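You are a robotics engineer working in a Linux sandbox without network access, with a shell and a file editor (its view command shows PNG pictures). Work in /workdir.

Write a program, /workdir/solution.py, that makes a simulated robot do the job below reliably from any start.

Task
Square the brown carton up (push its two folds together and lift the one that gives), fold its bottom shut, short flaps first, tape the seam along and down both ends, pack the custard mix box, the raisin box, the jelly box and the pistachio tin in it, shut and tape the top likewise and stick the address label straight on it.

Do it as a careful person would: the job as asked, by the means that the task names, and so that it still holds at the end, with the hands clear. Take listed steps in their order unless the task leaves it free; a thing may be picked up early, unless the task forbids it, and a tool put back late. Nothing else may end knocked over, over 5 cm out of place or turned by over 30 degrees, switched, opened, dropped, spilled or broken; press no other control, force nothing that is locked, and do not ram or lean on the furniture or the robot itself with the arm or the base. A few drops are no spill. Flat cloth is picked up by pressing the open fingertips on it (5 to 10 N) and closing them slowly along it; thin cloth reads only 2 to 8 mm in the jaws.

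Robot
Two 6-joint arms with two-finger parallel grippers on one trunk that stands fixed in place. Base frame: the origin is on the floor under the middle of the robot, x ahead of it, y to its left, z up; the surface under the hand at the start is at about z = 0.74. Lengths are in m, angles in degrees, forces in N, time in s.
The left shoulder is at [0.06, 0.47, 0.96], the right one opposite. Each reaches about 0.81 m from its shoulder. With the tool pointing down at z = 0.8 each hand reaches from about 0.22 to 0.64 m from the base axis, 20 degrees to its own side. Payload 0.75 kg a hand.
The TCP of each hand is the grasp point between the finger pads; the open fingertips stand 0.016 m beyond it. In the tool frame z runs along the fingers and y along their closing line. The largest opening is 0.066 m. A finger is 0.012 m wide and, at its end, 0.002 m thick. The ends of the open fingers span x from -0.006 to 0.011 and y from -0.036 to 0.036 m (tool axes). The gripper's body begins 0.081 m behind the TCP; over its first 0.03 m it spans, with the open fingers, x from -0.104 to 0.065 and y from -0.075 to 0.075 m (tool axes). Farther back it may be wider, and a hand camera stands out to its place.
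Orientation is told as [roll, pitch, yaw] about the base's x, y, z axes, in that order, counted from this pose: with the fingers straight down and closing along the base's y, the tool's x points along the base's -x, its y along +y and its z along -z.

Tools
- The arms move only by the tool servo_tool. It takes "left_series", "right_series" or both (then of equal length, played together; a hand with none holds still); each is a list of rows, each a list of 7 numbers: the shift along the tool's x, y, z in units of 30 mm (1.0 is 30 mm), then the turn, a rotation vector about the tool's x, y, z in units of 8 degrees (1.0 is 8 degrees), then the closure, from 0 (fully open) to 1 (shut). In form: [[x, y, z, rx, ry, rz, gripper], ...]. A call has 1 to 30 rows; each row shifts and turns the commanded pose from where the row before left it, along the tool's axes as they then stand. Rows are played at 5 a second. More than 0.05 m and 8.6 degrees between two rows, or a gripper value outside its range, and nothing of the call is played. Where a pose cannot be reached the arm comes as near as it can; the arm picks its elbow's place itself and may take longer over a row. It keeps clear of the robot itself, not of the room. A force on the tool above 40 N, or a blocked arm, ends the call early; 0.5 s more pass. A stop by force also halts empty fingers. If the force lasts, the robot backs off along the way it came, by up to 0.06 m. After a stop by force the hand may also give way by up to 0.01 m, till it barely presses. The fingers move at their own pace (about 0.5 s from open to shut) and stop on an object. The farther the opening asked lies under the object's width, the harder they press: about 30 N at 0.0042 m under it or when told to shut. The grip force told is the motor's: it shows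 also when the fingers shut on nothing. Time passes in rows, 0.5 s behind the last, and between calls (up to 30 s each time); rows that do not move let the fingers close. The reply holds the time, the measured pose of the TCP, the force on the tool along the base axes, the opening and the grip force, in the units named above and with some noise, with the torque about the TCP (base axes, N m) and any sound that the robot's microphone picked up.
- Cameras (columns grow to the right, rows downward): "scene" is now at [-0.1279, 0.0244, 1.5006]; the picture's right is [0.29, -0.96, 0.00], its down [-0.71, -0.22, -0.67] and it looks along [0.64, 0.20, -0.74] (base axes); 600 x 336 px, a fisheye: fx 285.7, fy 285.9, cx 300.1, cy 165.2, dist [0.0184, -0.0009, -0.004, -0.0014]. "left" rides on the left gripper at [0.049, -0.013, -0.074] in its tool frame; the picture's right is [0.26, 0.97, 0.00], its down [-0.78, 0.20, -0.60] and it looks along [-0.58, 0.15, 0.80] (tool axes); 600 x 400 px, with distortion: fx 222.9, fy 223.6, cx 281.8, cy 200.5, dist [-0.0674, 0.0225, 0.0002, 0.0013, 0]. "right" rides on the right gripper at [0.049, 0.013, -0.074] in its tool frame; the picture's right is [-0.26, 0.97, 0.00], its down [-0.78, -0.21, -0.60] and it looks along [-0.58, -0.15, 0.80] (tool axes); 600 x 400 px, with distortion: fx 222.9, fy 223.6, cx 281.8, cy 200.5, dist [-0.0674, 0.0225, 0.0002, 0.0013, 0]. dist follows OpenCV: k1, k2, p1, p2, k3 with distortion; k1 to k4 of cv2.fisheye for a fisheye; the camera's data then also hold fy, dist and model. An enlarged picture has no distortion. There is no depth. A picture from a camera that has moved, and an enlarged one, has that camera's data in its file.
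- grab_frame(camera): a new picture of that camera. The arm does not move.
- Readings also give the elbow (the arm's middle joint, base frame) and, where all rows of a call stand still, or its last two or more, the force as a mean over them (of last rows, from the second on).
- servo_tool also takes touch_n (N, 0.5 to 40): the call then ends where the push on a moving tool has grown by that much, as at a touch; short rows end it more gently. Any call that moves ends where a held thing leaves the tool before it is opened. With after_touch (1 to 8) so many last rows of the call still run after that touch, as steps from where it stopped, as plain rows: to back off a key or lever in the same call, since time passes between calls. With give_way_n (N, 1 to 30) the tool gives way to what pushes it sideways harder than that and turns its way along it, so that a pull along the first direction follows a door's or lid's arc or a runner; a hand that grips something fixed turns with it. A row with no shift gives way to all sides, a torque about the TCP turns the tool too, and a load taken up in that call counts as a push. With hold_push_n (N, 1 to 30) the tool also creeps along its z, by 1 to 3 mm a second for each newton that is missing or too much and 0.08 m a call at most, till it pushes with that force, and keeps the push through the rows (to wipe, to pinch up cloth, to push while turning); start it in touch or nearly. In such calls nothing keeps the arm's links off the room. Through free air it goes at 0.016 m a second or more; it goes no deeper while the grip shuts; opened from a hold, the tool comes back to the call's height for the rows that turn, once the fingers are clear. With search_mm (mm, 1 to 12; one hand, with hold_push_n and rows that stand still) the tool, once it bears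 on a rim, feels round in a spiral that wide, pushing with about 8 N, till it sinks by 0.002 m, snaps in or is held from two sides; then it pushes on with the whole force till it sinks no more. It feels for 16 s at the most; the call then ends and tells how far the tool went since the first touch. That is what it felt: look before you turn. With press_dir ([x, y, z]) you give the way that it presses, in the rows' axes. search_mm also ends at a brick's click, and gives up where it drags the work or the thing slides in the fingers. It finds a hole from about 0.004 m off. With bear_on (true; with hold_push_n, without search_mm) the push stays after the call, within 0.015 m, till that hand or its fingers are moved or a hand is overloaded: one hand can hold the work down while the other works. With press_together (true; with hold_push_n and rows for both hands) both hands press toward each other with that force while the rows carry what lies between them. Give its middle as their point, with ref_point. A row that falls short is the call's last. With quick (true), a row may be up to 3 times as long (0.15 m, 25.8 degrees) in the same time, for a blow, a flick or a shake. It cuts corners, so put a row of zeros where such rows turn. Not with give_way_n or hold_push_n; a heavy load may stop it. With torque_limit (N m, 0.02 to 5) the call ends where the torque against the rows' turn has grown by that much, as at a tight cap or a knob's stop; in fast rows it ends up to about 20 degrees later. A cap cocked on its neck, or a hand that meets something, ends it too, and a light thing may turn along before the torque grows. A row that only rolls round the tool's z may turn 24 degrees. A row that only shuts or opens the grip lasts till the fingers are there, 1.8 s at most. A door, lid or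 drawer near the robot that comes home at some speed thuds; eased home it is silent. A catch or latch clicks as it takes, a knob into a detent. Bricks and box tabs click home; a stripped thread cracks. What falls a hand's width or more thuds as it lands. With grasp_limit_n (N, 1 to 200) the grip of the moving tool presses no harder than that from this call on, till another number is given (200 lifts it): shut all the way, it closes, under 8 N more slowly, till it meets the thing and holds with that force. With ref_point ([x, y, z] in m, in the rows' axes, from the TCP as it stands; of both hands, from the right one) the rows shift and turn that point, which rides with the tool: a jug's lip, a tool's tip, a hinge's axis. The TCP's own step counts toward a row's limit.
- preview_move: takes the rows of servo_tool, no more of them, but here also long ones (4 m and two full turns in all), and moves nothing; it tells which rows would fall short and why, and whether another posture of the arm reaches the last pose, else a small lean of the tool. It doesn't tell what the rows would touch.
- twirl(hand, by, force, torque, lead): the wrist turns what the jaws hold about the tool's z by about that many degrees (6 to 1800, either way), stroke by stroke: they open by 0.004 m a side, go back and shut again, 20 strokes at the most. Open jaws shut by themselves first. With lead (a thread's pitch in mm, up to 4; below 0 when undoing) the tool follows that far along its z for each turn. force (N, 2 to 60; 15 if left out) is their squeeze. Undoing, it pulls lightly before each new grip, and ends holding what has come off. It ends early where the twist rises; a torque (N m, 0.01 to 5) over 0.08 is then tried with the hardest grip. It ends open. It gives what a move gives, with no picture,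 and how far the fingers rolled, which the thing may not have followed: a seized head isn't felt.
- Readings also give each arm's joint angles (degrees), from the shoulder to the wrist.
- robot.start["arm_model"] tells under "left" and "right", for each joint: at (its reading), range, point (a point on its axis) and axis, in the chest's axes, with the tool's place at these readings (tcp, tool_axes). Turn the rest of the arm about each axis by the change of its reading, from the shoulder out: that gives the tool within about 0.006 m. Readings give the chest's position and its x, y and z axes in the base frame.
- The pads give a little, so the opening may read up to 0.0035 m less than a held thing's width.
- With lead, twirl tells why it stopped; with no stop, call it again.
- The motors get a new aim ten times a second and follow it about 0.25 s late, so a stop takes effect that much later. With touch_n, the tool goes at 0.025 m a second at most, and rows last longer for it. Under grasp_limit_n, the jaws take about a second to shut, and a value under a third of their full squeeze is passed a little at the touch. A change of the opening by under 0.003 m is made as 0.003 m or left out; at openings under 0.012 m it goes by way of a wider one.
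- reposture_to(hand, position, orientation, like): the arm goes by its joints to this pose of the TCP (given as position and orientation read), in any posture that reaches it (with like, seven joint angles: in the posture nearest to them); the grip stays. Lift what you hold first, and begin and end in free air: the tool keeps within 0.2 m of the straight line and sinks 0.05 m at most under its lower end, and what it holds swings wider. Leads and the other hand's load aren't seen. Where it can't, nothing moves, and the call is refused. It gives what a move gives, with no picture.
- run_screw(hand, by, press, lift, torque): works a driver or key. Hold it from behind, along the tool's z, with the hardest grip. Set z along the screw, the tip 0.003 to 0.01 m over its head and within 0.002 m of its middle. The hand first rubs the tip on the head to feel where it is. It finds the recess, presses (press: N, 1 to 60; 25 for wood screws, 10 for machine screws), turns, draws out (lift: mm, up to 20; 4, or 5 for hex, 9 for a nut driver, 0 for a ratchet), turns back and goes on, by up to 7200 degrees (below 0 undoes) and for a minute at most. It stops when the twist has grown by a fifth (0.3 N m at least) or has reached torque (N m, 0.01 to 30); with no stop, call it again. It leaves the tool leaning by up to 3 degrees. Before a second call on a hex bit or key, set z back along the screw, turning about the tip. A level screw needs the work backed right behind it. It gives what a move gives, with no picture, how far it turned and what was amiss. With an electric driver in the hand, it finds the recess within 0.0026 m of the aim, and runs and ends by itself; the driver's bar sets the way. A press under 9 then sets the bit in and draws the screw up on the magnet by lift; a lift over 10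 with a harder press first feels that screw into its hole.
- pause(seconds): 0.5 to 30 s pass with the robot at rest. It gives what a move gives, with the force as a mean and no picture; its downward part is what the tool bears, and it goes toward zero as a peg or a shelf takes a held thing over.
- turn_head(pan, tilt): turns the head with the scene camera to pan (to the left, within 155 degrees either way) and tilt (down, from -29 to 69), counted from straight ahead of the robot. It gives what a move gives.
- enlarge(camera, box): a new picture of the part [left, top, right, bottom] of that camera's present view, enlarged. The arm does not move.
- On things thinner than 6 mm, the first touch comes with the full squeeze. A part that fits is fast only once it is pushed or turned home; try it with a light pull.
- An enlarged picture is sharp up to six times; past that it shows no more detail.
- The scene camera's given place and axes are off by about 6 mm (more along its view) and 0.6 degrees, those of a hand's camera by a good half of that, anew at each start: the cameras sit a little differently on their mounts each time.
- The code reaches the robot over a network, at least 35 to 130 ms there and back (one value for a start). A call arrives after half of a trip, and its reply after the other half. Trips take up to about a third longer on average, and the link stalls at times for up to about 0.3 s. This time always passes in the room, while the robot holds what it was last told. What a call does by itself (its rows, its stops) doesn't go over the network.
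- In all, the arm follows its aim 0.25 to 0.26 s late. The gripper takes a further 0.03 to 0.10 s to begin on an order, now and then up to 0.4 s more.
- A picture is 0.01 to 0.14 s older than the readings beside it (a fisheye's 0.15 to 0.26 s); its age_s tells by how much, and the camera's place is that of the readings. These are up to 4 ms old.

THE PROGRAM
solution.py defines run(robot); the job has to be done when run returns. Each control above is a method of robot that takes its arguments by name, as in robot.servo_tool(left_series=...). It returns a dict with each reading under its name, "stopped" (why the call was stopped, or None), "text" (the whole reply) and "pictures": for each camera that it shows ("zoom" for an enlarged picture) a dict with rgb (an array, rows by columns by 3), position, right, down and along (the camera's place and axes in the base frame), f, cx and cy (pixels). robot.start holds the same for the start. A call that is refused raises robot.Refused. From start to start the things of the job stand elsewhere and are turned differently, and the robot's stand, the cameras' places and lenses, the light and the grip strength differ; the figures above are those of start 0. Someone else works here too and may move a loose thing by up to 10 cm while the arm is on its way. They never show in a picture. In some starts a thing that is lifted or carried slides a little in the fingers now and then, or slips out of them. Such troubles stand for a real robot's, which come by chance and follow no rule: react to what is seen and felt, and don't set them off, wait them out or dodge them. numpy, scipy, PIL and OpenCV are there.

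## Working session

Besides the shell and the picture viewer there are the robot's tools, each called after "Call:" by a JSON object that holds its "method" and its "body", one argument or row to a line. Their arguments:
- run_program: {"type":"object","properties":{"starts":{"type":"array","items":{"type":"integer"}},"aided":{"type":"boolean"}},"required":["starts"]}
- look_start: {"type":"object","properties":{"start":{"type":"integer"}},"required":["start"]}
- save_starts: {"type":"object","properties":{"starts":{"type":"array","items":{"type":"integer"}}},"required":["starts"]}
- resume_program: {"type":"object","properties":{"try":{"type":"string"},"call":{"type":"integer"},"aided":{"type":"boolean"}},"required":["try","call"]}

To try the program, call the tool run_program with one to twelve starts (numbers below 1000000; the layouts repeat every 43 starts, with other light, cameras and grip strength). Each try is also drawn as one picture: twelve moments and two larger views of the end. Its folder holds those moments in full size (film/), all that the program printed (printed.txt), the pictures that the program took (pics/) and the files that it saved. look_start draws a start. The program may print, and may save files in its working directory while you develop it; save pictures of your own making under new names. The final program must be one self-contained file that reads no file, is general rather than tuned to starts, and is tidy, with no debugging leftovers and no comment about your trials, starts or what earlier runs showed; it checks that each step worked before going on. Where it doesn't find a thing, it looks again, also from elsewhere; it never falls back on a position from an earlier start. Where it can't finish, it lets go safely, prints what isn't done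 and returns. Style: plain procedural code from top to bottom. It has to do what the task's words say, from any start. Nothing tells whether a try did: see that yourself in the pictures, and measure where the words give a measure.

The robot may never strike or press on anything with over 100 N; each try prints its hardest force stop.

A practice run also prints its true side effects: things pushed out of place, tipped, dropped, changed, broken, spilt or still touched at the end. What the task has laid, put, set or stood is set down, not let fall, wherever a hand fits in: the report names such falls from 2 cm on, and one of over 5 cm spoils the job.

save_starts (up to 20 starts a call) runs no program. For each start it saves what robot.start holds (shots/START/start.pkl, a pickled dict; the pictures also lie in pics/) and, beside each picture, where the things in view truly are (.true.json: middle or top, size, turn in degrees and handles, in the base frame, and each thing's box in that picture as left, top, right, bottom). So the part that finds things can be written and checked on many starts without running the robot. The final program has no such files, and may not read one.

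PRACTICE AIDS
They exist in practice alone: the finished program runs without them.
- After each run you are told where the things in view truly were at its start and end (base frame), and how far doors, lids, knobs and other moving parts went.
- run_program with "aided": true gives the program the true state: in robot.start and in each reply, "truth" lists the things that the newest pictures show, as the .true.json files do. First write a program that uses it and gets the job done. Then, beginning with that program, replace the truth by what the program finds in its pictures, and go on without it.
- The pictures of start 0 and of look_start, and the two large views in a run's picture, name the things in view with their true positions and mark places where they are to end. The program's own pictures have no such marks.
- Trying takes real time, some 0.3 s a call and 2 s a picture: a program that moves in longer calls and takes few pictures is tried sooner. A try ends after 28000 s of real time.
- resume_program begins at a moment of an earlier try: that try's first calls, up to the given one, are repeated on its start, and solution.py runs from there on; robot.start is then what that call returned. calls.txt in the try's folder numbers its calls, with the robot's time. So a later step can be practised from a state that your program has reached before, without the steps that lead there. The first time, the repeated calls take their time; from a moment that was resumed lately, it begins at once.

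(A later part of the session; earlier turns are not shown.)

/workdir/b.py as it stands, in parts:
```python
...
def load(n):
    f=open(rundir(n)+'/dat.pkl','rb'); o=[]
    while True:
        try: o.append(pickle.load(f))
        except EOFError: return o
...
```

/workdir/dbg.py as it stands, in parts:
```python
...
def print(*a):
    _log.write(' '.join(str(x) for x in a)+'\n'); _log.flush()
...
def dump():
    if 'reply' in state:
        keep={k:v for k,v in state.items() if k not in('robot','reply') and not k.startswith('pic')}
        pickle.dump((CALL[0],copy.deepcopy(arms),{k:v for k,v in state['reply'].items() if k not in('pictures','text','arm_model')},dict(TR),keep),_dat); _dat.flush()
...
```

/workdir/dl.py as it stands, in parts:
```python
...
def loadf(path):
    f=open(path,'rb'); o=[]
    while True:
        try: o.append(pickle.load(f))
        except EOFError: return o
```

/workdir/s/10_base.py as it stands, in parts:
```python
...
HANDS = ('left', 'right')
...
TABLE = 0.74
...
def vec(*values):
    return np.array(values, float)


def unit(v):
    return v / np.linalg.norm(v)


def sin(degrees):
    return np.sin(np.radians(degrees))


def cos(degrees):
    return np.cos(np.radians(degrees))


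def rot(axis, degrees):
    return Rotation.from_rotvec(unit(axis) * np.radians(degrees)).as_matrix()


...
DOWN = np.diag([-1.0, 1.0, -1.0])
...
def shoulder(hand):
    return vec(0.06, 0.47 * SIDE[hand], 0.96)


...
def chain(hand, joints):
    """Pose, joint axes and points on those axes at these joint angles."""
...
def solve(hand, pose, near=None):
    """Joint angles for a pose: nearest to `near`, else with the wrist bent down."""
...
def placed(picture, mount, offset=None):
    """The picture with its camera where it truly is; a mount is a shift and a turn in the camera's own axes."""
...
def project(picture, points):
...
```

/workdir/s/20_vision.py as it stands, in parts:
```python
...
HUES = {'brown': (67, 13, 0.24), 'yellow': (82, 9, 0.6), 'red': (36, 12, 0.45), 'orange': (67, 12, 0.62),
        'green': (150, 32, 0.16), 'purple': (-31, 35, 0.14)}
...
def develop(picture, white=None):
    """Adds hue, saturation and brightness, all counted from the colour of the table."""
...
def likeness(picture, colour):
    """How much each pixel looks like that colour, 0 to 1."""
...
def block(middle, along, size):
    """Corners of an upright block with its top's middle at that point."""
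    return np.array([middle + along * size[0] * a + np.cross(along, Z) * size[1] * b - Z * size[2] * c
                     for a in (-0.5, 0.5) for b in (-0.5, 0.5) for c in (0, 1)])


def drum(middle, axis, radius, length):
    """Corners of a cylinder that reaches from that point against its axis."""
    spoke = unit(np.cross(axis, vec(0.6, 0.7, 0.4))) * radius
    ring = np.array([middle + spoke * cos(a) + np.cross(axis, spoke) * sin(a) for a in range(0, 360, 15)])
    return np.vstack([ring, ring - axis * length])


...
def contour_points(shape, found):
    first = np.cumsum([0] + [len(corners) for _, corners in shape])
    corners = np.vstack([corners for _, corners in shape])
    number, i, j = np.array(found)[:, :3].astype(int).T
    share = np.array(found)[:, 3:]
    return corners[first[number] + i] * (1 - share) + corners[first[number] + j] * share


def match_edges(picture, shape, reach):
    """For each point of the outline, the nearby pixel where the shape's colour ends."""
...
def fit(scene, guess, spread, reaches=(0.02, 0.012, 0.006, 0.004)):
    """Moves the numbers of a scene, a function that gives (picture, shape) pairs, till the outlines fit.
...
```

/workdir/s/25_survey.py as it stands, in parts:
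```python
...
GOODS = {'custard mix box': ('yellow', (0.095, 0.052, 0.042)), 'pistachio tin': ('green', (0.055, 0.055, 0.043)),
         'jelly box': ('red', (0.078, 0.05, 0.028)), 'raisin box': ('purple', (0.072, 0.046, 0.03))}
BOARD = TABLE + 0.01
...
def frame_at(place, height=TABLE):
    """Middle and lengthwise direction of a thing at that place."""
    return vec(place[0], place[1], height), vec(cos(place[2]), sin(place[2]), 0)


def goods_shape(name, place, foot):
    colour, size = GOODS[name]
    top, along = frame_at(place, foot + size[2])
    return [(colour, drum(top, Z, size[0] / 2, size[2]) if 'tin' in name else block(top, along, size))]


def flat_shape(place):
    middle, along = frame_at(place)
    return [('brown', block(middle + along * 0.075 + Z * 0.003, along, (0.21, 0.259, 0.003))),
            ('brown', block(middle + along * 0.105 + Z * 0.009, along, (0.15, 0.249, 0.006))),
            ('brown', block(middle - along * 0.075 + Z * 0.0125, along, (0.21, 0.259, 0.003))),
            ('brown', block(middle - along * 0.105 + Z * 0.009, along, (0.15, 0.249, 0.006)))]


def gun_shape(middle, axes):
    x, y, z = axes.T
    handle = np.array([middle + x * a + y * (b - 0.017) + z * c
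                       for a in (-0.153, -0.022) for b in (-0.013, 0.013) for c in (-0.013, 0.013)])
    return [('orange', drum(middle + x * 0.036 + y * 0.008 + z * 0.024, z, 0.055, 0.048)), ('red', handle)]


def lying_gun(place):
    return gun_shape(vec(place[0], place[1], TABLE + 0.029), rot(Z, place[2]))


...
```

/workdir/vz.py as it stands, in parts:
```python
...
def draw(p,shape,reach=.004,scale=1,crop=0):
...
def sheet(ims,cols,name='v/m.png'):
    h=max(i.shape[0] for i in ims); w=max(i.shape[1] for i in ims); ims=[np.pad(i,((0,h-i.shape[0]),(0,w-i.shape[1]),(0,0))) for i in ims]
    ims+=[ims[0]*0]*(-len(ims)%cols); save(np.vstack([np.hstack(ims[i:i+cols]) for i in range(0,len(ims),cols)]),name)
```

View /workdir/v/m.png

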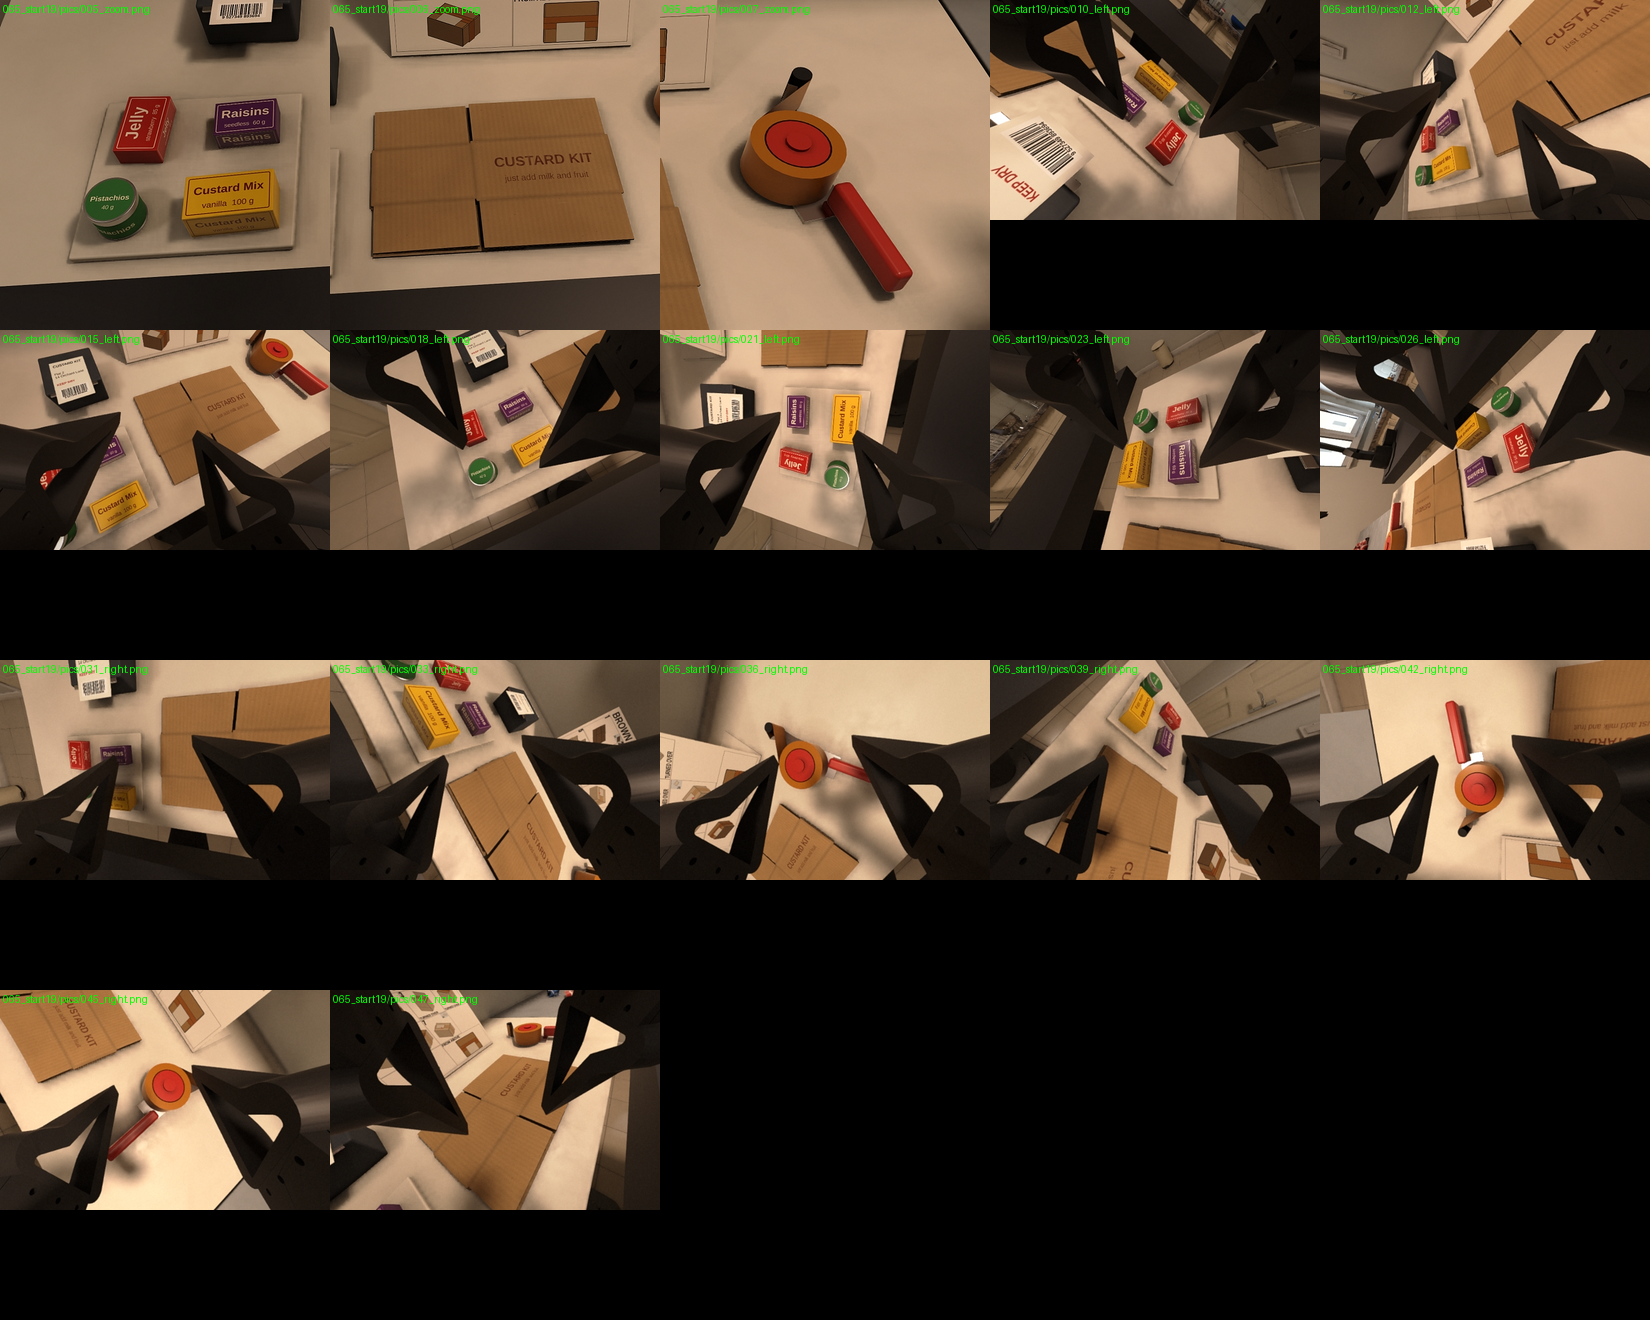

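```bash
cd /workdir && cat >> s/25_survey.py <<'EOF'


def shape_of(name, place):
    return flat_shape(place) if name == 'carton' else lying_gun(place) if name == 'gun' else goods_shape(name, place, BOARD)


def calibrate(pictures, places):
    """Finds how the joints and the cameras stand off their readings, and with that the places of the things."""
    cameras = HANDS + ('scene',)

    def unpack(numbers):
        return (dict(zip(HANDS, numbers[:12].reshape(2, 6))), dict(zip(cameras, numbers[12:30].reshape(3, 6))),
                dict(zip(places, numbers[30:].reshape(-1, 3))))

    def scene(numbers):
        offsets, mounts, spots = unpack(numbers)
        shape = [solid for name, place in spots.items() for solid in shape_of(name, place)]
        return [(placed(p, mounts[p['camera']], offsets.get(p['camera'])), shape) for p in pictures]

    guess = np.concatenate([np.zeros(30)] + list(places.values()))
    spread = ([0.4, 0.4, 0.4, 1, 1.5, 3.5] * 2 + ([0.002] * 3 + [0.3] * 3) * 2 + [0.005] * 3 + [0.5] * 3
              + [0.01, 0.01, 5] * len(places))
    numbers, share, count = fit(scene, guess, spread, (0.025, 0.02, 0.012, 0.008, 0.005, 0.004))
    return unpack(numbers), share
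EOF
cat > t_cal.py <<'EOF'
from vz import *
import time
def loadcal(r):
    P,TR=pickle.load(open(glob.glob(f'runs/{r}/cal.pkl')[0],'rb'))
    P=[develop(p,p['white']) for p in P]
    for p in P:
        for c in HUES: likeness(p,c)
    return P,TR
def tplaces(TR):
    pl={n:vec(*TR[n]['centre'][:2],TR[n]['yaw']) for n in GOODS}
    t=TR['brown carton']; a=-vec(cos(t['yaw']),sin(t['yaw']),0); pl['carton']=vec(*(vec(*t['centre'])-a*.075)[:2],t['yaw']+180)
    t=TR['red tape gun']; pl['gun']=vec(*t['centre'][:2],t['yaw']); return pl
if __name__=='__main__':
  for r in sys.argv[1:]:
    P,TR=loadcal(r); tp=tplaces(TR); rng=np.random.default_rng(0)
    g={n:v+vec(.006,-.005,0)+rng.normal(size=3)*(.002,.002,2) for n,v in tp.items()}
    t=time.time(); (off,mo,sp),share=calibrate(P[1:],g); print(r,time.time()-t,share)
    for k,v in off.items(): print(k,v.round(1))
    for k,v in mo.items(): print(k,(v*(1000,1000,1000,1,1,1)).round(1))
    for k,v in sp.items(): print(k,((v-tp[k])*(1000,1000,1)).round(1))
    shape=[s for n,v in sp.items() for s in shape_of(n,v)]
    pickle.dump((off,mo,sp),open(f'/tmp/cal_{r[:3]}_{r[-2:]}.pkl','wb'))
    sheet([draw(placed(p,mo[p['camera']],off.get(p['camera'])),shape) for p in [P[i] for i in(2,3,1,6,8,12,13,15,17)]],3)
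EOF
python3 t_cal.py 065_start16 065_start19
```

```text
065_start16 10.191544532775879 0.6833121481750499
left [-0.4  0.4 -0.5  0.5 -1.8 -6.2]
right [-0.3 -0.1 -0.3 -0.  -1.3  1.4]
left [ 0.3 -2.  -3.7 -0.  -0.   0. ]
right [0.6 5.1 1.1 0.2 0.1 0.1]
scene [  6.4 -14.4   8.5  -0.7  -0.9   0.5]
custard mix box [ 8.7  2.3 -0.4]
pistachio tin [10.4  2.   0.7]
jelly box [8.2 1.2 0.3]
raisin box [ 8.   2.8 -0.2]
carton [ 9.2 -1.8 -0.2]
gun [11.5 -1.5  1.7]
065_start19 10.357546329498291 0.684179104477612
left [-0.4  0.1 -0.1 -0.2 -0.1 -3.2]
right [-0.6  0.2 -0.2  1.3 -0.8  1.7]
left [-2.5 -3.8 -6.7 -0.1  0.1  0.2]
right [ 0.9  0.8 -4.  -0.1  0.2  0.1]
scene [-0.2 -2.6 -9.2  0.5 -0.2 -0. ]
custard mix box [ 3.3  2.7 -0.1]
pistachio tin [3.2 3.7 0.7]
jelly box [ 4.7  4.  -0. ]
raisin box [4.5 2.6 0. ]
carton [ 4.5  0.3 -0.3]
gun [ 3.6  0.1 -0.2]
```

View /workdir/v/m.png

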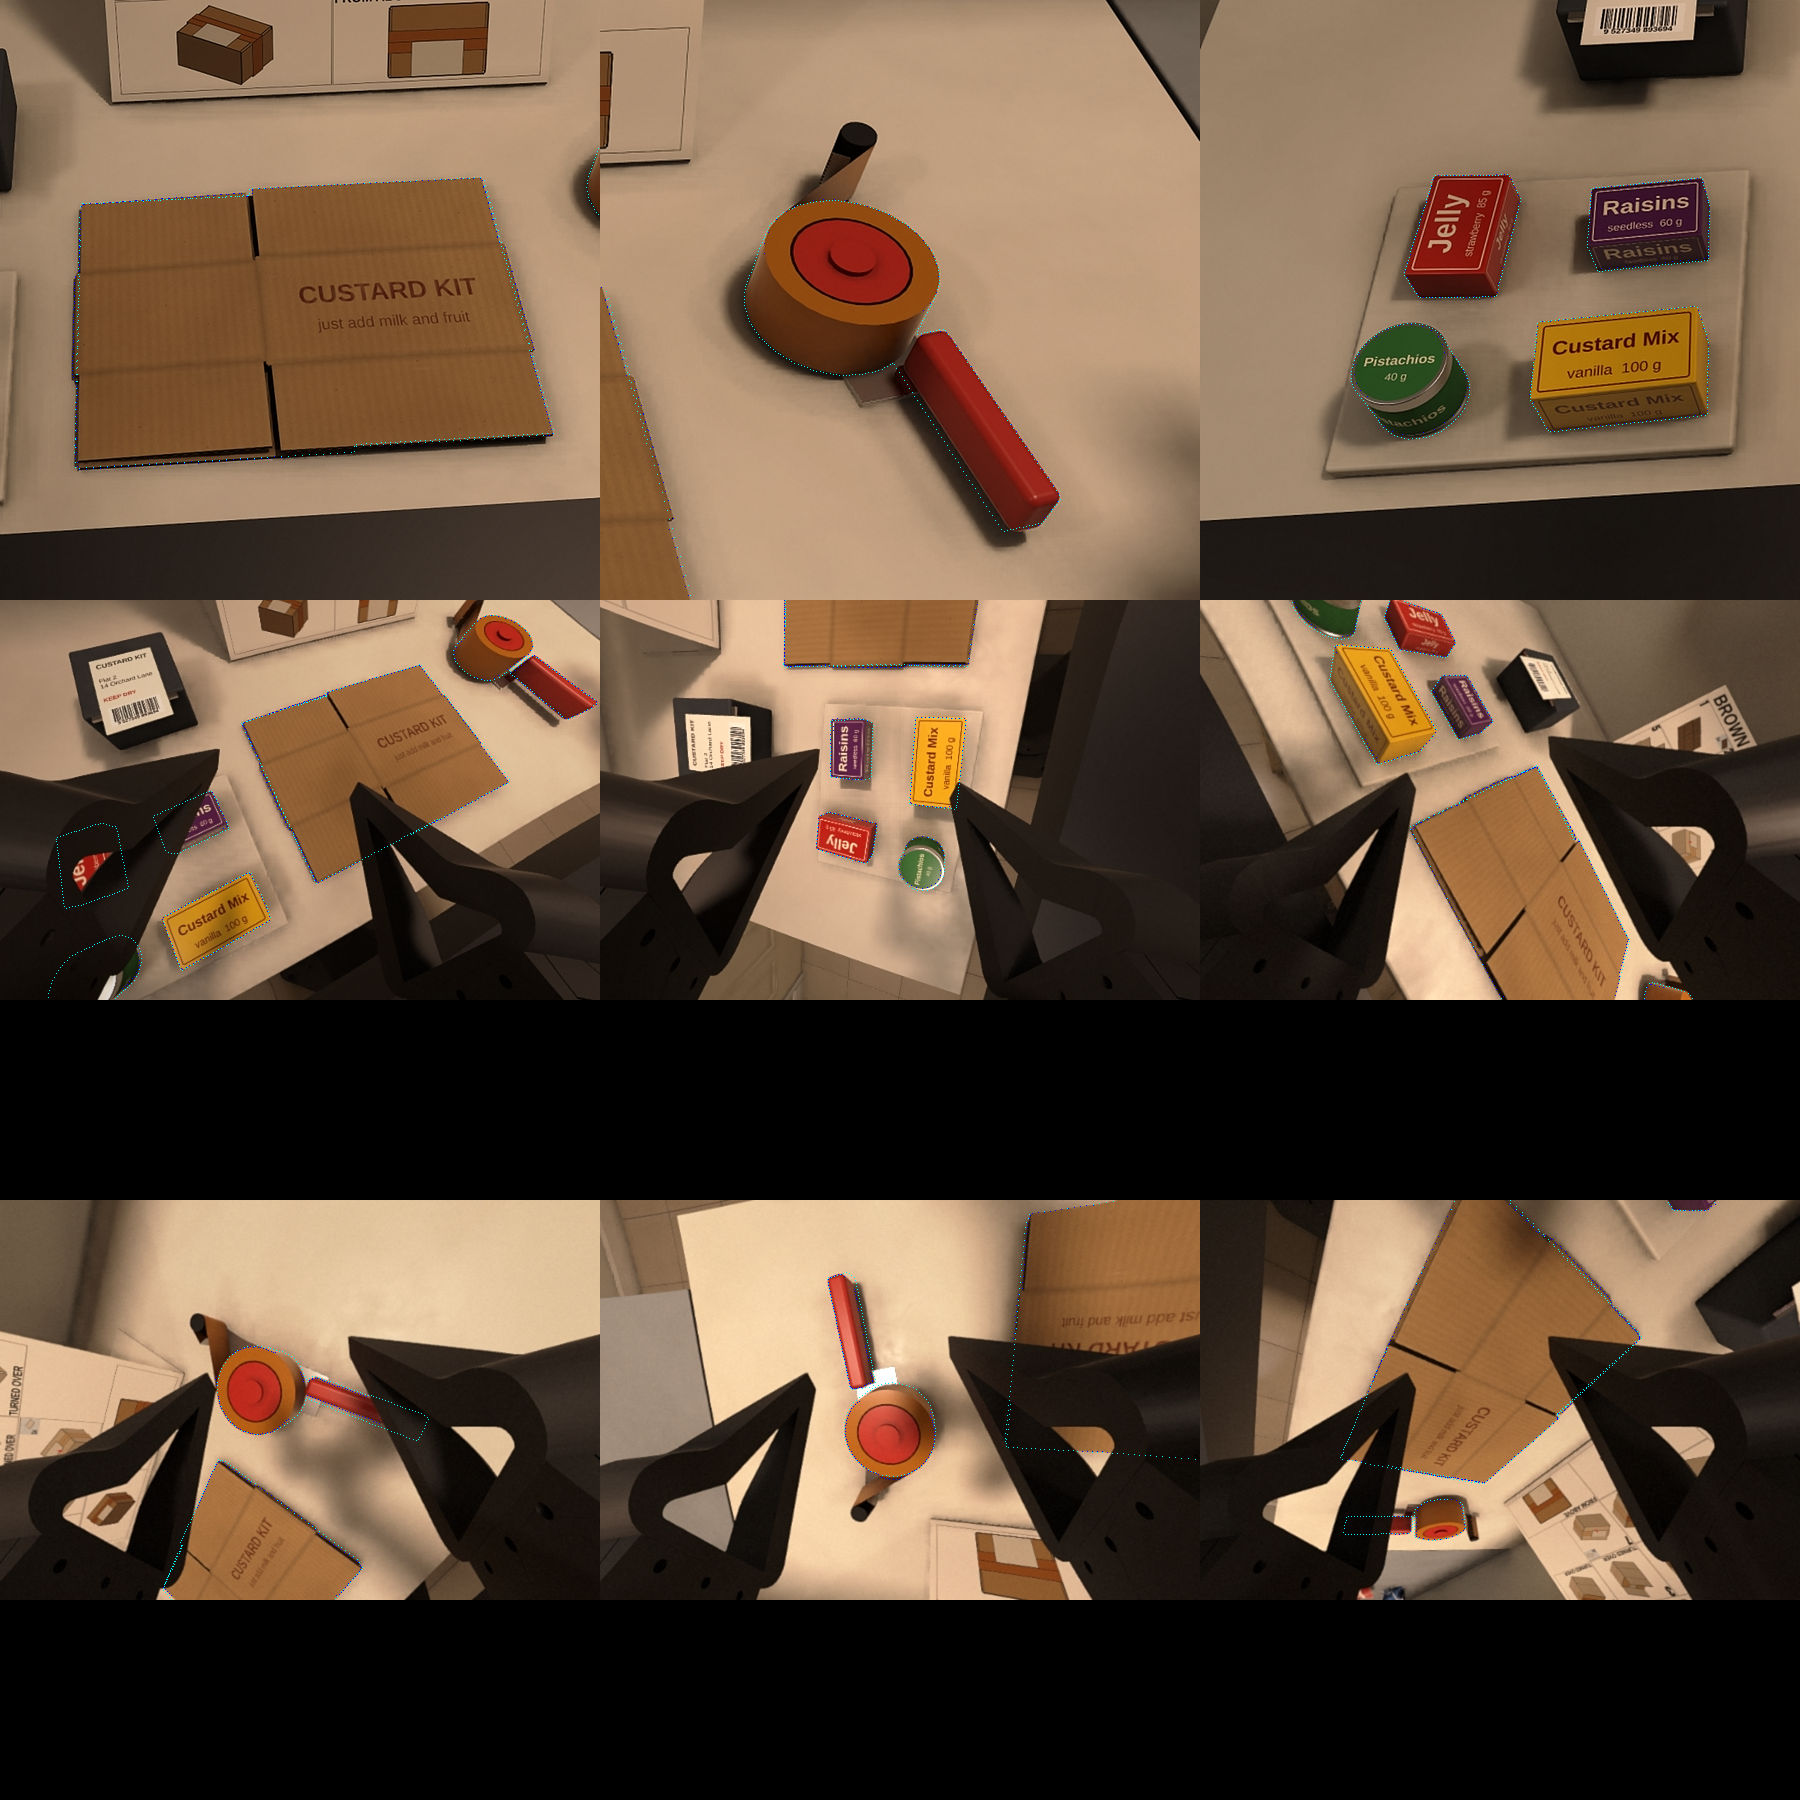

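```bash
cd /workdir && cat > t_cal2.py <<'EOF'
from t_cal import *
def residuals(P,off,mo,shapes,reach=.004):
    out=[]
    for p in P:
        q=placed(p,mo[p['camera']],off.get(p['camera'])); shape=[s for _,s in shapes]
        f,n,t,_=match_edges(q,shape,reach)
        if not f: continue
        pts=contour_points(shape,f); r=((t-project(q,pts))*n).sum(1); d=np.linalg.norm(pts-q['position'],axis=1)
        for e,x,dd,pt in zip(f,r,d,pts): out.append((p['camera'],shapes[e[0]][0],x,x*dd/q['f']*1000,e[1],e[2]))
    return out
def run1(r,use):
    P,TR=loadcal(r); tp=tplaces(TR); P=P[1:]; cams=HANDS+('scene',)
    def unpack(x): return dict(zip(HANDS,x[:12].reshape(2,6))),dict(zip(cams,x[12:30].reshape(3,6))),dict(zip(tp,x[30:].reshape(-1,3)))
    def scene(x):
        o,m,s=unpack(x); shape=[k for n,v in s.items() if n in use for k in shape_of(n,v)]
        return [(placed(p,m[p['camera']],o.get(p['camera'])),shape) for p in P]
    g=np.concatenate([np.zeros(30)]+list(tp.values()))
    sp=[.4,.4,.4,1,1.5,3.5]*2+([.002]*3+[.3]*3)*2+[.005]*3+[.5]*3+[.0001,.0001,.3]*6
    x,sh,c=fit(scene,g,sp,(.025,.02,.012,.008,.005,.004,.003)); o,m,s=unpack(x); print(r,sh,c)
    for k,v in o.items(): print(k,v.round(1),(m[k]*(1000,1000,1000,1,1,1)).round(1))
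    print((m['scene']*(1000,1000,1000,1,1,1)).round(1))
    R=residuals(P,o,m,[(n+str(i),k) for n,v in s.items() for i,k in enumerate(shape_of(n,v))])
    for n in sorted({a[1] for a in R}):
        print(f'{n:18}',*[f"{c[0]} {len(v):4} {np.median(v):5.2f}px sd {1.48*np.median(np.abs(v-np.median(v))):.2f} |" for c in cams for v in [np.array([a[2] for a in R if a[0]==c and a[1]==n])] if len(v)])
    pickle.dump((o,m,s),open(f'/tmp/true_{r[:3]}_{r[-2:]}.pkl','wb'))
if __name__=='__main__':
    for r in sys.argv[1:]: run1(r,list(GOODS)+['carton','gun'])
EOF
python3 t_cal2.py 065_start16 065_start19
```

```text
065_start16 0.587376014427412 3257
left [ 0.5  0.1  0.2  0.5 -1.8 -5.5] [ 0.2 -0.  -4.   0.1 -0.4 -0.2]
right [ 0.3 -0.4  0.4 -0.  -1.4  2. ] [ 1.9  4.2 -0.5  0.1  0.3  0.2]
[ 4.8  0.4  7.8 -0.3 -0.8  0.7]
carton0            l  552 -0.25px sd 1.18 | r  311  0.15px sd 1.63 | s  109 -0.01px sd 1.48 |
carton1            l  444 -0.25px sd 1.37 | r  346 -0.25px sd 1.48 | s   69 -0.25px sd 2.22 |
carton2            l  168 -0.65px sd 0.60 | r  164  0.60px sd 0.99 | s  116 -0.08px sd 1.25 |
carton3            l    1  2.75px sd 0.00 | r   38 -2.25px sd 0.00 | s   62  3.25px sd 1.91 |
custard mix box0   l  309 -0.75px sd 1.18 | r  166 -1.92px sd 0.49 | s   69 -0.75px sd 1.16 |
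gun0               r  131  1.25px sd 2.22 | s   35 -0.51px sd 1.34 |
gun1               r  231 -0.96px sd 2.52 | s   42  0.11px sd 0.91 |
jelly box0         l  337 -0.58px sd 1.00 | r  263 -0.75px sd 0.74 | s   60 -0.54px sd 0.58 |
pistachio tin0     l  198 -1.58px sd 1.34 | r  159 -1.65px sd 1.32 | s   24 -2.12px sd 1.78 |
raisin box0        l  297 -0.25px sd 0.74 | r  156 -1.25px sd 1.48 | s   57 -0.75px sd 0.90 |
065_start19 0.6575697211155378 3301
left [ 0.1 -0.   0.1 -0.  -0.1 -3. ] [-1.9 -3.8 -5.7 -0.  -0.1 -0. ]
right [-0.5  0.   0.2  1.5 -0.7  1.6] [-0.9  1.9 -4.6 -0.   0.3  0.3]
[ 1.1 -0.4 -7.9  0.4 -0.2 -0.1]
carton0            l  394 -0.04px sd 1.04 | r  309 -0.21px sd 1.22 | s   97 -0.03px sd 2.35 |
carton1            l  362 -0.11px sd 1.43 | r  232 -0.25px sd 2.22 | s   65  0.03px sd 2.49 |
carton2            l  186 -0.25px sd 0.53 | r  258 -0.25px sd 0.74 | s  116 -0.25px sd 1.97 |
carton3            l   37  0.75px sd 0.41 | r  120 -0.94px sd 1.95 | s   60  1.25px sd 2.71 |
custard mix box0   l  380 -0.54px sd 0.47 | r  135 -0.63px sd 0.57 | s   66 -0.85px sd 0.19 |
gun0               l   50 -0.75px sd 0.74 | r  237 -0.66px sd 1.45 | s   25 -0.02px sd 0.60 |
gun1               l   83  0.11px sd 0.20 | r  207 -2.13px sd 1.66 | s   31  0.25px sd 0.18 |
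jelly box0         l  280 -0.61px sd 0.79 | r  134 -0.75px sd 0.70 | s   49 -0.65px sd 0.85 |
pistachio tin0     l  191 -1.00px sd 1.03 | r   50 -0.90px sd 1.33 | s   32 -2.50px sd 1.37 |
raisin box0        l  227 -0.47px sd 0.82 | r  128 -0.63px sd 0.73 | s   42 -0.46px sd 0.61 |
```

```bash
cd /workdir && cat > t_dim.py <<'EOF'
from t_cal import *
D=[]
for r in ('065_start16','065_start19'):
    P,TR=loadcal(r); o,m,s=pickle.load(open(f'/tmp/true_{r[:3]}_{r[-2:]}.pkl','rb'))
    D+=[(placed(p,m[p['camera']],o.get(p['camera'])),s) for p in P[1:]]
def gun(x,place):
    c,(a,b,z)=vec(*place[:2],TABLE+.029),rot(Z,place[2]).T
    h=np.array([c+a*u+b*v+z*w for u in x[5:7] for v in x[7:9] for w in x[9:11]])
    return [('orange',drum(c+a*x[0]+b*x[1]+z*x[2],z,x[3],x[2]-x[4])),('red',h)]
x,sh,c=fit(lambda x:[(p,gun(x,s['gun'])) for p,s in D],[.036,.008,.024,.055,-.024,-.153,-.022,-.03,-.004,-.013,.013],[.005]*11,(.008,.006,.004,.003)); print('gun',x*1000,sh,c)
x,sh,c=fit(lambda x:[(p,[('green',drum(vec(*s['pistachio tin'][:2],BOARD+x[0]),Z,x[1],x[0]-x[2]))]) for p,s in D],[.043,.027,0],[.003]*3,(.004,.003,.003)); print('tin',x*1000,sh,c)
for n in GOODS:
  if 'tin' not in n:
    x,sh,c=fit(lambda x:[(p,[(GOODS[n][0],block(*frame_at(s[n],BOARD+x[2]),(x[0],x[1],x[2]-x[3])))]) for p,s in D],[*GOODS[n][1],0],[.003]*4,(.004,.003,.003)); print(n,GOODS[n][1],x*1000,sh,c)
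EOF
python3 t_dim.py
```

```text
gun [  36.4254    9.6078   26.9067   52.3651  -21.6096 -152.4634  -25.4103  -27.3066   -6.5633  -13.9342   16.2349] 0.6106346483704974 712
tin [43.3436 25.9592  2.912 ] 0.6709844559585493 518
custard mix box (0.095, 0.052, 0.042) [94.3393 51.1168 41.619   2.14  ] 0.707244212098581 947
jelly box (0.078, 0.05, 0.028) [77.5239 48.8746 27.6984  1.2229] 0.8552036199095022 945
raisin box (0.072, 0.046, 0.03) [71.8163 44.9095 30.0252  2.2016] 0.7314990512333965 771
```

```bash
cd /workdir && python3 - <<'EOF'
import re
s=open('s/25_survey.py').read()
s=s.replace("""    colour, size = GOODS[name]
    top, along = frame_at(place, foot + size[2])
    return [(colour, drum(top, Z, size[0] / 2, size[2]) if 'tin' in name else block(top, along, size))]
""","""    colour, size = GOODS[name]
    top, along = frame_at(place, foot + size[2])
    lit = size - vec(0.0008, 0.0008, 0.002)
    return [(colour, drum(top, Z, lit[0] / 2 - 0.001, lit[2] - 0.001) if 'tin' in name else block(top, along, lit))]
""")
s=s.replace("""    handle = np.array([middle + x * a + y * (b - 0.017) + z * c
                       for a in (-0.153, -0.022) for b in (-0.013, 0.013) for c in (-0.013, 0.013)])
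    return [('orange', drum(middle + x * 0.036 + y * 0.008 + z * 0.024, z, 0.055, 0.048)), ('red', handle)]""",
"""    handle = np.array([middle + x * a + y * b + z * c
                       for a in (-0.1525, -0.0255) for b in (-0.0273, -0.0066) for c in (-0.014, 0.016)])
    return [('orange', drum(middle + x * 0.0364 + y * 0.0096 + z * 0.027, z, 0.0525, 0.0485)), ('red', handle)]""")
open('s/25_survey.py','w').write(s)
s=open('t_cal.py').read()
s=s.replace("    shape=[s for n,v","""    to=pickle.load(open(f'/tmp/true_{r[:3]}_{r[-2:]}.pkl','rb'))[0]
    for h,n,pt in (('left','custard mix box',None),('left','jelly box',None),('left','carton',(.35,0,.85)),('right','carton',(.37,-.2,.85)),('right','gun',None),('right','carton',(.29,-.03,.77))):
        pt=vec(*sp[n][:2],.78) if pt is None else vec(*pt); q=solve(h,(pt,DOWN)); e=chain(h,q-off[h]+to[h])[0][0]-pt+vec(*(sp[n]-tp[n])[:2],0)
        print('  point',h,n,(e*1000).round(1))
    shape=[s for n,v""")
open('t_cal.py','w').write(s)
EOF
python3 t_cal2.py 065_start16 065_start19 | grep -v px; python3 t_cal.py 065_start16 065_start19
```

```text
065_start16 0.6551849826863495 3595
left [ 0.5  0.1  0.2  0.5 -1.8 -5.5] [ 0.2 -0.1 -3.1  0.  -0.4 -0.3]
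right [ 0.3 -0.3  0.2  0.  -1.2  1.7] [0.3 4.2 0.4 0.1 0.3 0.2]
[ 1.6  1.1  8.8 -0.2 -0.6  0.7]
065_start19 0.7444871535504755 3680
left [ 0.1 -0.1  0.1 -0.  -0.  -2.8] [-2.8 -3.  -4.9  0.1 -0.   0.1]
right [-0.4  0.1  0.2  1.4 -0.7  1.7] [ 0.2  1.5 -5.3 -0.1  0.3  0.2]
[-3.2 -0.6 -6.2  0.4  0.  -0.1]
065_start16 8.816559314727783 0.756494694474936
left [-0.3  0.1 -0.3  0.5 -1.9 -6.2]
right [-0.2 -0.1 -0.3  0.  -1.2  1.3]
left [ 0.1 -2.2 -1.7 -0.  -0.1  0. ]
right [0.  4.5 2.  0.  0.2 0.1]
scene [-1.  -5.9 11.7 -0.2 -0.5  0.6]
custard mix box [ 8.1  0.5 -0.2]
pistachio tin [8.4 0.3 0.7]
jelly box [7.3 0.5 0.1]
raisin box [ 7.6  1.1 -0.2]
carton [ 8.3 -1.8 -0.3]
gun [ 9.  -2.   0.3]
  point left custard mix box [ 2.4 -2.5 -1.9]
  point left jelly box [ 1.2  0.4 -1.8]
  point left carton [ 1.  -3.1 -2.6]
  point right carton [ 3.4 -1.2 -1.1]
  point right gun [ 6.1  2.  -0.7]
  point right carton [ 3.  -2.4 -0.8]
065_start19 8.944711685180664 0.7687171185754755
left [-0.2 -0.  -0.  -0.  -0.1 -3. ]
right [-0.5  0.2 -0.1  1.3 -0.7  1.6]
left [-2.8 -3.7 -5.  -0.   0.   0.1]
right [ 0.3  0.6 -3.7 -0.2  0.2  0.2]
scene [-4.8 -2.3 -6.   0.5  0.  -0.2]
custard mix box [2.  1.1 0. ]
pistachio tin [2.  1.  0.7]
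jelly box [ 2.3  1.3 -0.1]
raisin box [2.6 1.  0. ]
carton [ 3.2 -0.5 -0.2]
gun [ 3.2 -0.4  0. ]
  point left custard mix box [-0.1  0.5 -0.1]
  point left jelly box [ 0.6 -0.3 -0.2]
  point left carton [ 0.2 -1.7 -0.2]
  point right carton [ 1.3 -0.8 -0.6]
  point right gun [ 1.4  0.5 -0.4]
  point right carton [ 1.4 -1.3 -0.5]
```

```bash
cd /workdir && cat > t_cal3.py <<'EOF'
from t_cal import *
# per-picture camera fit with the things pinned, then regress the pose errors
def perpic(r):
    P,TR=loadcal(r); tp=tplaces(TR); o,m,s=pickle.load(open(f'/tmp/true_{r[:3]}_{r[-2:]}.pkl','rb'))
    shape=[k for n,v in s.items() for k in shape_of(n,v)]
    for i,p in enumerate(P):
        if p['camera']=='scene': continue
        c=p['camera']; sc=lambda x:[(dict(placed(p,m[c]+x[:6],o[c]),f=p['f']*(1+x[6]),fy=p['fy']*(1+x[6])),shape)]
        _,s0,c0=fit(sc,np.zeros(7),[1e-6]*7,(.004,))
        x,s1,c1=fit(sc,np.zeros(7),[.004]*3+[1]*3+[1e-6],(.008,.004,.003))
        y,s2,c2=fit(sc,np.zeros(7),[.004]*3+[1]*3+[.02],(.008,.004,.003))
        print(i,c[0],p['joints'].round(0),f'{s0:.2f} {s1:.2f} {s2:.2f} {c1}',(x[:6]*(1000,1000,1000,1,1,1)).round(1),round(y[6],4),round(p['age_s'],2))
for r in sys.argv[1:]: perpic(r)
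EOF
python3 t_cal3.py 065_start16 065_start19; python3 -c "
import pickle,numpy as np
for n in (16,19):
    s=pickle.load(open(f'/workdir/shots/{n}/start.pkl','rb')); print(s['chest position'],s['chest axes'],s['arm_model']['left'] if n==16 else '')"
```

```text
4 l [  74.   28.   87.  -53.   58. -123.] 0.81 0.83 0.83 304 [-1.2  1.3 -0.2  0.2  0.2  0. ] 0.0035 0.03
5 l [  81.   14.  131. -117.   37. -103.] 0.83 0.82 0.82 361 [ 0.4 -2.  -1.7 -0.  -0.1  0.1] -0.0061 0.04
6 l [ 75.  53.  43. -51. 106. -87.] 0.71 0.79 0.79 319 [-3.9 -0.5  0.9 -0.   0.4  0.1] 0.0048 0.02
7 l [43. 12. 99.  1. 90.  7.] 0.64 0.91 0.91 291 [ 1.1 -3.1 -0.4 -0.1 -0.3 -0.3] -0.0048 0.03
8 l [  2.  -0. 131.  66.  63.  46.] 0.74 0.78 0.79 254 [ 1.2  0.6 -0.5 -0.  -0.3  0. ] -0.0059 0.02
9 l [ 12.  48.  60.  43.  98. 110.] 0.56 0.80 0.80 215 [ 4.5  1.8  1.2  0.  -0.7  0.1] 0.0078 0.04
10 l [ 43.  -8. 127.  11.  33. 116.] 0.73 0.80 0.80 262 [ 3.9 -0.1 -0.9  0.  -0.7 -0.2] -0.0042 0.04
11 r [ -31.   -6.  132.   12.   37. -120.] 0.52 0.69 0.70 238 [ 3.3 -0.7 -3.   0.2 -0.3 -0.2] -0.0083 0.01
12 r [  87.   31.  102. -104.   46. -106.] 0.71 0.76 0.77 383 [-1.3 -0.7 -1.8 -0.4  0.1  0.4] -0.0026 0.02
13 r [ 52.  18. 125. 123.  35. -31.] 0.62 0.77 0.78 281 [-1.9 -0.9  1.5 -0.1  0.5  0.1] 0.0035 0.04
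14 r [  4.  18.  93. -10.  96.  -8.] 0.42 0.70 0.70 164 [-1.  -1.5  1.3  0.6 -0.1  0.2] 0.0027 0.02
15 r [ 75.  49.  45. -10.  89.  54.] 0.66 0.70 0.70 228 [ 0.8 -0.5 -0.7 -0.2 -0.1  0.3] -0.0033 0.02
16 r [-47.  24. 106.  62.  68. 103.] 0.26 0.71 0.73 203 [-2.9  4.4 -1.6 -0.5  1.2 -0.4] -0.0038 0.04
17 r [ 33.  39.  82.  75.  50. 112.] 0.60 0.74 0.74 237 [-0.5  2.1  3.3  0.2 -0.1 -0.7] 0.003 0.03
4 l [  32.   48.   50.  -14.  109. -128.] 0.84 0.82 0.83 202 [-0.7 -0.2  1.   0.   0.1 -0. ] 0.0074 0.04
5 l [  86.   46.   76.  -68.   80. -121.] 0.70 0.80 0.81 243 [-1.4 -0.6  1.  -0.3  0.2  0.1] 0.0067 0.03
6 l [ 65.   3. 126. -86.  29. -76.] 0.84 0.87 0.87 374 [ 0.4 -0.6 -0.5 -0.1 -0.   0. ] -0.004 0.05
7 l [ 44.   8. 104.   1.  89.   8.] 0.80 0.86 0.84 224 [ 0.6  2.2 -2.1  0.6 -0.1 -0.3] -0.0023 0.02
8 l [ 44. -13. 131.  10.  32. 118.] 0.75 0.78 0.79 239 [-1.  -0.8 -0.9 -0.1  0.2 -0. ] -0.003 0.03
9 l [ 31.  48.  50.  21. 104. 117.] 0.68 0.70 0.77 215 [ 2.6  0.2 -1.2 -0.  -0.5 -0.1] 0.0104 0.03
10 l [ -2.  14. 116.  54.  59. 120.] 0.85 0.88 0.88 415 [ 0.6 -0.3 -0.4  0.  -0.2  0.2] 0.0007 0.04
11 r [  60.   40.   56.  -17.   60. -128.] 0.75 0.83 0.84 286 [ 2.1  1.4  1.5  0.3 -0.4 -0.2] -0.0026 0.03
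12 r [  86.   35.   98.  -99.   46. -110.] 0.78 0.79 0.79 297 [-0.6  0.6 -0.7  0.1  0.1  0.1] -0.0052 0.03
13 r [ 10.  -9. 130. -40.  38. -92.] 0.67 0.70 0.69 165 [-0.5  1.8 -1.7  0.4  0.2 -0.1] -0.0062 0.03
14 r [ 54.  20. 122. 123.  35. -29.] 0.68 0.75 0.76 222 [-0.1 -3.2  1.6 -0.3  0.   0.1] 0.0077 0.03
15 r [ 14.  23.  84.  -6. 100.   1.] 0.64 0.72 0.72 163 [-0.8 -1.   0.9  0.1  0.   0.1] 0.0015 0.03
16 r [-16.  -8. 135.  64.  48.  38.] 0.68 0.74 0.75 215 [ 0.8  2.1 -0.3  0.2 -0.   0.3] 0.0025 0.03
17 r [ 68.  36.  70. -12.  70. 110.] 0.70 0.72 0.75 187 [-1.9 -0.3  0.5 -0.2  0.2  0.2] -0.0143 0.05
[-0.0, 0.0002, 0.96] [[1.0, 0.0, 0.0], [0.0, 1.0, 0.0], [0.0, 0.0, 1.0]] {'at': [49.71, 3.3, 0.01, 83.15, 0.02, 94.48, 49.5], 'range': [[-175.0, 175.0], [-104.0, 70.0], [0.0, 0.0], [2.0, 178.0], [-175.0, 175.0], [-105.0, 126.0], [-175.0, 175.0]], 'point': [[0.06, 0.47, -0.048], [0.06, 0.47, 0.0], [0.06, 0.47, 0.0], [0.1096, 0.4115, 0.2961], [0.2387, 0.2592, 0.3085], [0.3032, 0.1831, 0.3147], [0.3021, 0.1843, 0.2099]], 'axis': [[0.0, 0.0, -1.0], [0.7628, 0.6466, 0.0], [0.0, 0.0, 0.0], [0.7628, 0.6466, 0.0], [-0.6454, 0.7614, -0.0619], [0.7628, 0.6466, -0.0004], [0.0107, -0.012, 0.9999]], 'slides': [False, False, False, False, False, False, False], 'tcp': [0.3011, 0.1855, 0.1149], 'tool_axes': [[-0.9999, 0.0029, 0.01], [0.003, 0.9999, 0.012], [-0.0099, 0.012, -0.9999]]}
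[-0.0, 0.0, 0.9601] [[1.0, 0.0, 0.0], [0.0, 1.0, 0.0], [0.0, 0.0, 1.0]] 
```

```bash
cd /workdir && cat > t_cal4.py <<'EOF'
from t_cal import *
def torque(hand,q):
    (p,R),ax,pt=chain(hand,q); masses=[(.8,(pt[1]+pt[2])/2,1),(.6,pt[2]*.4+pt[3]*.6,2),(.7,p-R[:,2]*.14,5)]
    return np.array([sum(m*9.81*(np.cross(c-pt[j],-Z)@ax[j]) for m,c,k in masses if j<=max(k,0) or (k==2 and j==3)) for j in range(6)])
def go(r,pinned):
    P,TR=loadcal(r); tp=tplaces(TR); o,m,s=pickle.load(open(f'/tmp/true_{r[:3]}_{r[-2:]}.pkl','rb'))
    P=[p for p in P if p['camera']!='scene']
    D=B.load(r[:3]) if 0 else loadf(f'runs/{r}/dat.pkl')
    for p in P:
        h=p['camera']; p['tq']=torque(h,p['joints']); p['way']=[d[1][h]['way'] for d in D if np.allclose(np.delete(d[2][h+'_joint angles'],2),p['joints'])][0]
    shape=[k for n,v in s.items() for k in shape_of(n,v)]
    for h in HANDS:
      for mode,sp in (('none',[]),('base',[.004]*3+[.3]*2),('link',[.003]*3),('flex',[.2,.3,1,1]),('back',[.3]*6),('gain',[.01]*6)):
        def scene(x):
            out=[]
            for p in P:
                if p['camera']!=h: continue
                e=x[12:]; off=x[:6].copy(); sh=0*Z
                if mode=='flex': off[1:5]+=e*p['tq'][1:5]
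                if mode=='back': off+=e*p['way']
                if mode=='gain': off+=e*(p['joints']-vec(40,20,90,0,70,0))
                if mode=='link':
                    (t,R),ax,pt=chain(h,p['joints']); sh=e[0]*unit(pt[2]-pt[1])+e[1]*unit(pt[3]-pt[2])+e[2]*ax[2]
                q=placed(p,x[6:12],off)
                if mode=='base':
                    M=rot(X,e[3])@rot(Y,e[4]); q.update(position=shoulder(h)+M@(q['position']-shoulder(h))+e[:3],**{k:M@q[k] for k in('right','down','along')})
                q['position']=q['position']+sh; out.append((q,shape))
            return out
        g=np.concatenate([o[h],m[h],np.zeros(len(sp))])
        x,sh,c=fit(scene,g,[.4,.4,.4,1,1.5,3.5]+[.002]*3+[.3]*3+sp,(.008,.005,.004,.003))
        print(r[-2:],h[0],mode,f'{sh:.3f}',x[:6].round(1),(x[6:9]*1000).round(1),x[12:].round(4))
for r in sys.argv[1:]: go(r,1)
EOF
python3 t_cal4.py 065_start16 065_start19
```

```text
16 l none 0.740 [ 0.5  0.1  0.2  0.5 -1.8 -5.5] [ 0.5 -0.1 -3.3] []
16 l base 0.814 [ 0.1 -0.1 -0.1  0.5 -1.9 -5.8] [-0.3 -2.1 -0.5] [-0.0063  0.0009 -0.0003  0.123  -0.192 ]
16 l link 0.801 [ 0.6  0.2 -0.2  0.5 -1.9 -5.4] [ 0.2 -0.9 -3.7] [-0.0026 -0.0029  0.0016]
16 l flex 0.769 [ 0.4 -0.5 -0.   0.5 -2.  -5.5] [-0.1 -1.4 -2.8] [0.0193 0.2368 1.1264 0.2485]
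16 l back 0.772 [ 0.5 -0.1  0.4  0.4 -1.8 -5.2] [-0.4 -1.1 -2.8] [ 0.1179  0.0055 -0.0615  0.1982  0.002  -0.1201]
16 l gain 0.792 [ 0.5 -0.4  0.5  0.4 -1.7 -5.4] [-0.2 -2.1 -1.5] [ 0.0075  0.0051  0.0009 -0.0001  0.0017 -0.0002]
16 r none 0.568 [ 0.3 -0.3  0.2  0.  -1.2  1.7] [-0.1  4.9  0. ] []
16 r base 0.708 [-0.3 -0.5 -0.1  0.1 -1.1  1.3] [-0.1  4.8  1.5] [-0.0074  0.0017 -0.0035 -0.0011 -0.0665]
16 r link 0.618 [ 0.6 -0.4  0.1  0.2 -1.3  1.9] [ 0.9  5.5 -1.4] [-0.0035 -0.0002 -0.0044]
16 r flex 0.604 [ 0.2 -0.1 -0.2  0.1 -1.3  1.5] [-1.4  3.8  0.1] [-0.0831  0.2189  1.642   0.2137]
16 r back 0.633 [ 0.3 -0.4  0.3  0.  -1.1  1.8] [-1.1  3.9  0.6] [ 0.2051  0.124  -0.0214 -0.2939  0.2651  0.0241]
16 r gain 0.621 [ 0.3 -0.3 -0.   0.1 -0.5  1.6] [-0.9  5.9  3.4] [ 0.0095 -0.0054  0.0044 -0.0051  0.0176  0.0031]
19 l none 0.795 [ 0.1 -0.1  0.1 -0.  -0.  -2.8] [-2.9 -3.2 -5.1] []
19 l base 0.801 [ 0.1 -0.2  0.   0.  -0.  -2.9] [-2.7 -3.8 -4.6] [-0.0003  0.0006 -0.      0.0927  0.0538]
19 l link 0.804 [ 0.1  0.  -0.1 -0.  -0.  -2.9] [-2.8 -3.4 -5.3] [-0.001  -0.0006 -0.0005]
19 l flex 0.806 [ 0.1 -0.2 -0.   0.  -0.1 -2.9] [-2.6 -3.6 -4.8] [-0.0041  0.0822  0.4689 -0.0732]
19 l back 0.804 [ 0.1 -0.1  0.1  0.   0.  -2.8] [-2.8 -3.6 -5.3] [-0.0014  0.0058  0.0019 -0.0469  0.0389 -0.0541]
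19 l gain 0.806 [ 0.1 -0.2  0.2  0.  -0.  -2.9] [-2.7 -3.8 -4.8] [ 0.0008 -0.0002 -0.001  -0.0012 -0.     -0.0005]
19 r none 0.723 [-0.4  0.1  0.1  1.5 -0.7  1.7] [ 0.1  1.5 -5.8] []
19 r base 0.752 [-0.5  0.3 -0.   1.4 -0.8  1.7] [ 0.7  0.8 -4.1] [-0.0029 -0.0004  0.0001  0.0226 -0.2579]
19 r link 0.725 [-0.4  0.2  0.   1.4 -0.8  1.7] [ 0.1  1.1 -5.5] [-0.0012 -0.0015 -0.0004]
19 r flex 0.734 [-0.4 -0.2 -0.2  1.4 -0.9  1.8] [ 0.6  0.9 -5.7] [ 0.026   0.1952 -0.0338 -0.4747]
19 r back 0.752 [-0.5  0.2  0.1  1.5 -0.5  1.8] [ 1.   2.  -5.2] [0.0868 0.1605 0.1678 0.026  0.1972 0.0241]
19 r gain 0.740 [-0.5  0.   0.1  1.5 -0.6  1.8] [ 1.1  1.3 -5. ] [ 0.0028  0.0043  0.0025 -0.0003  0.0034  0.0005]
```

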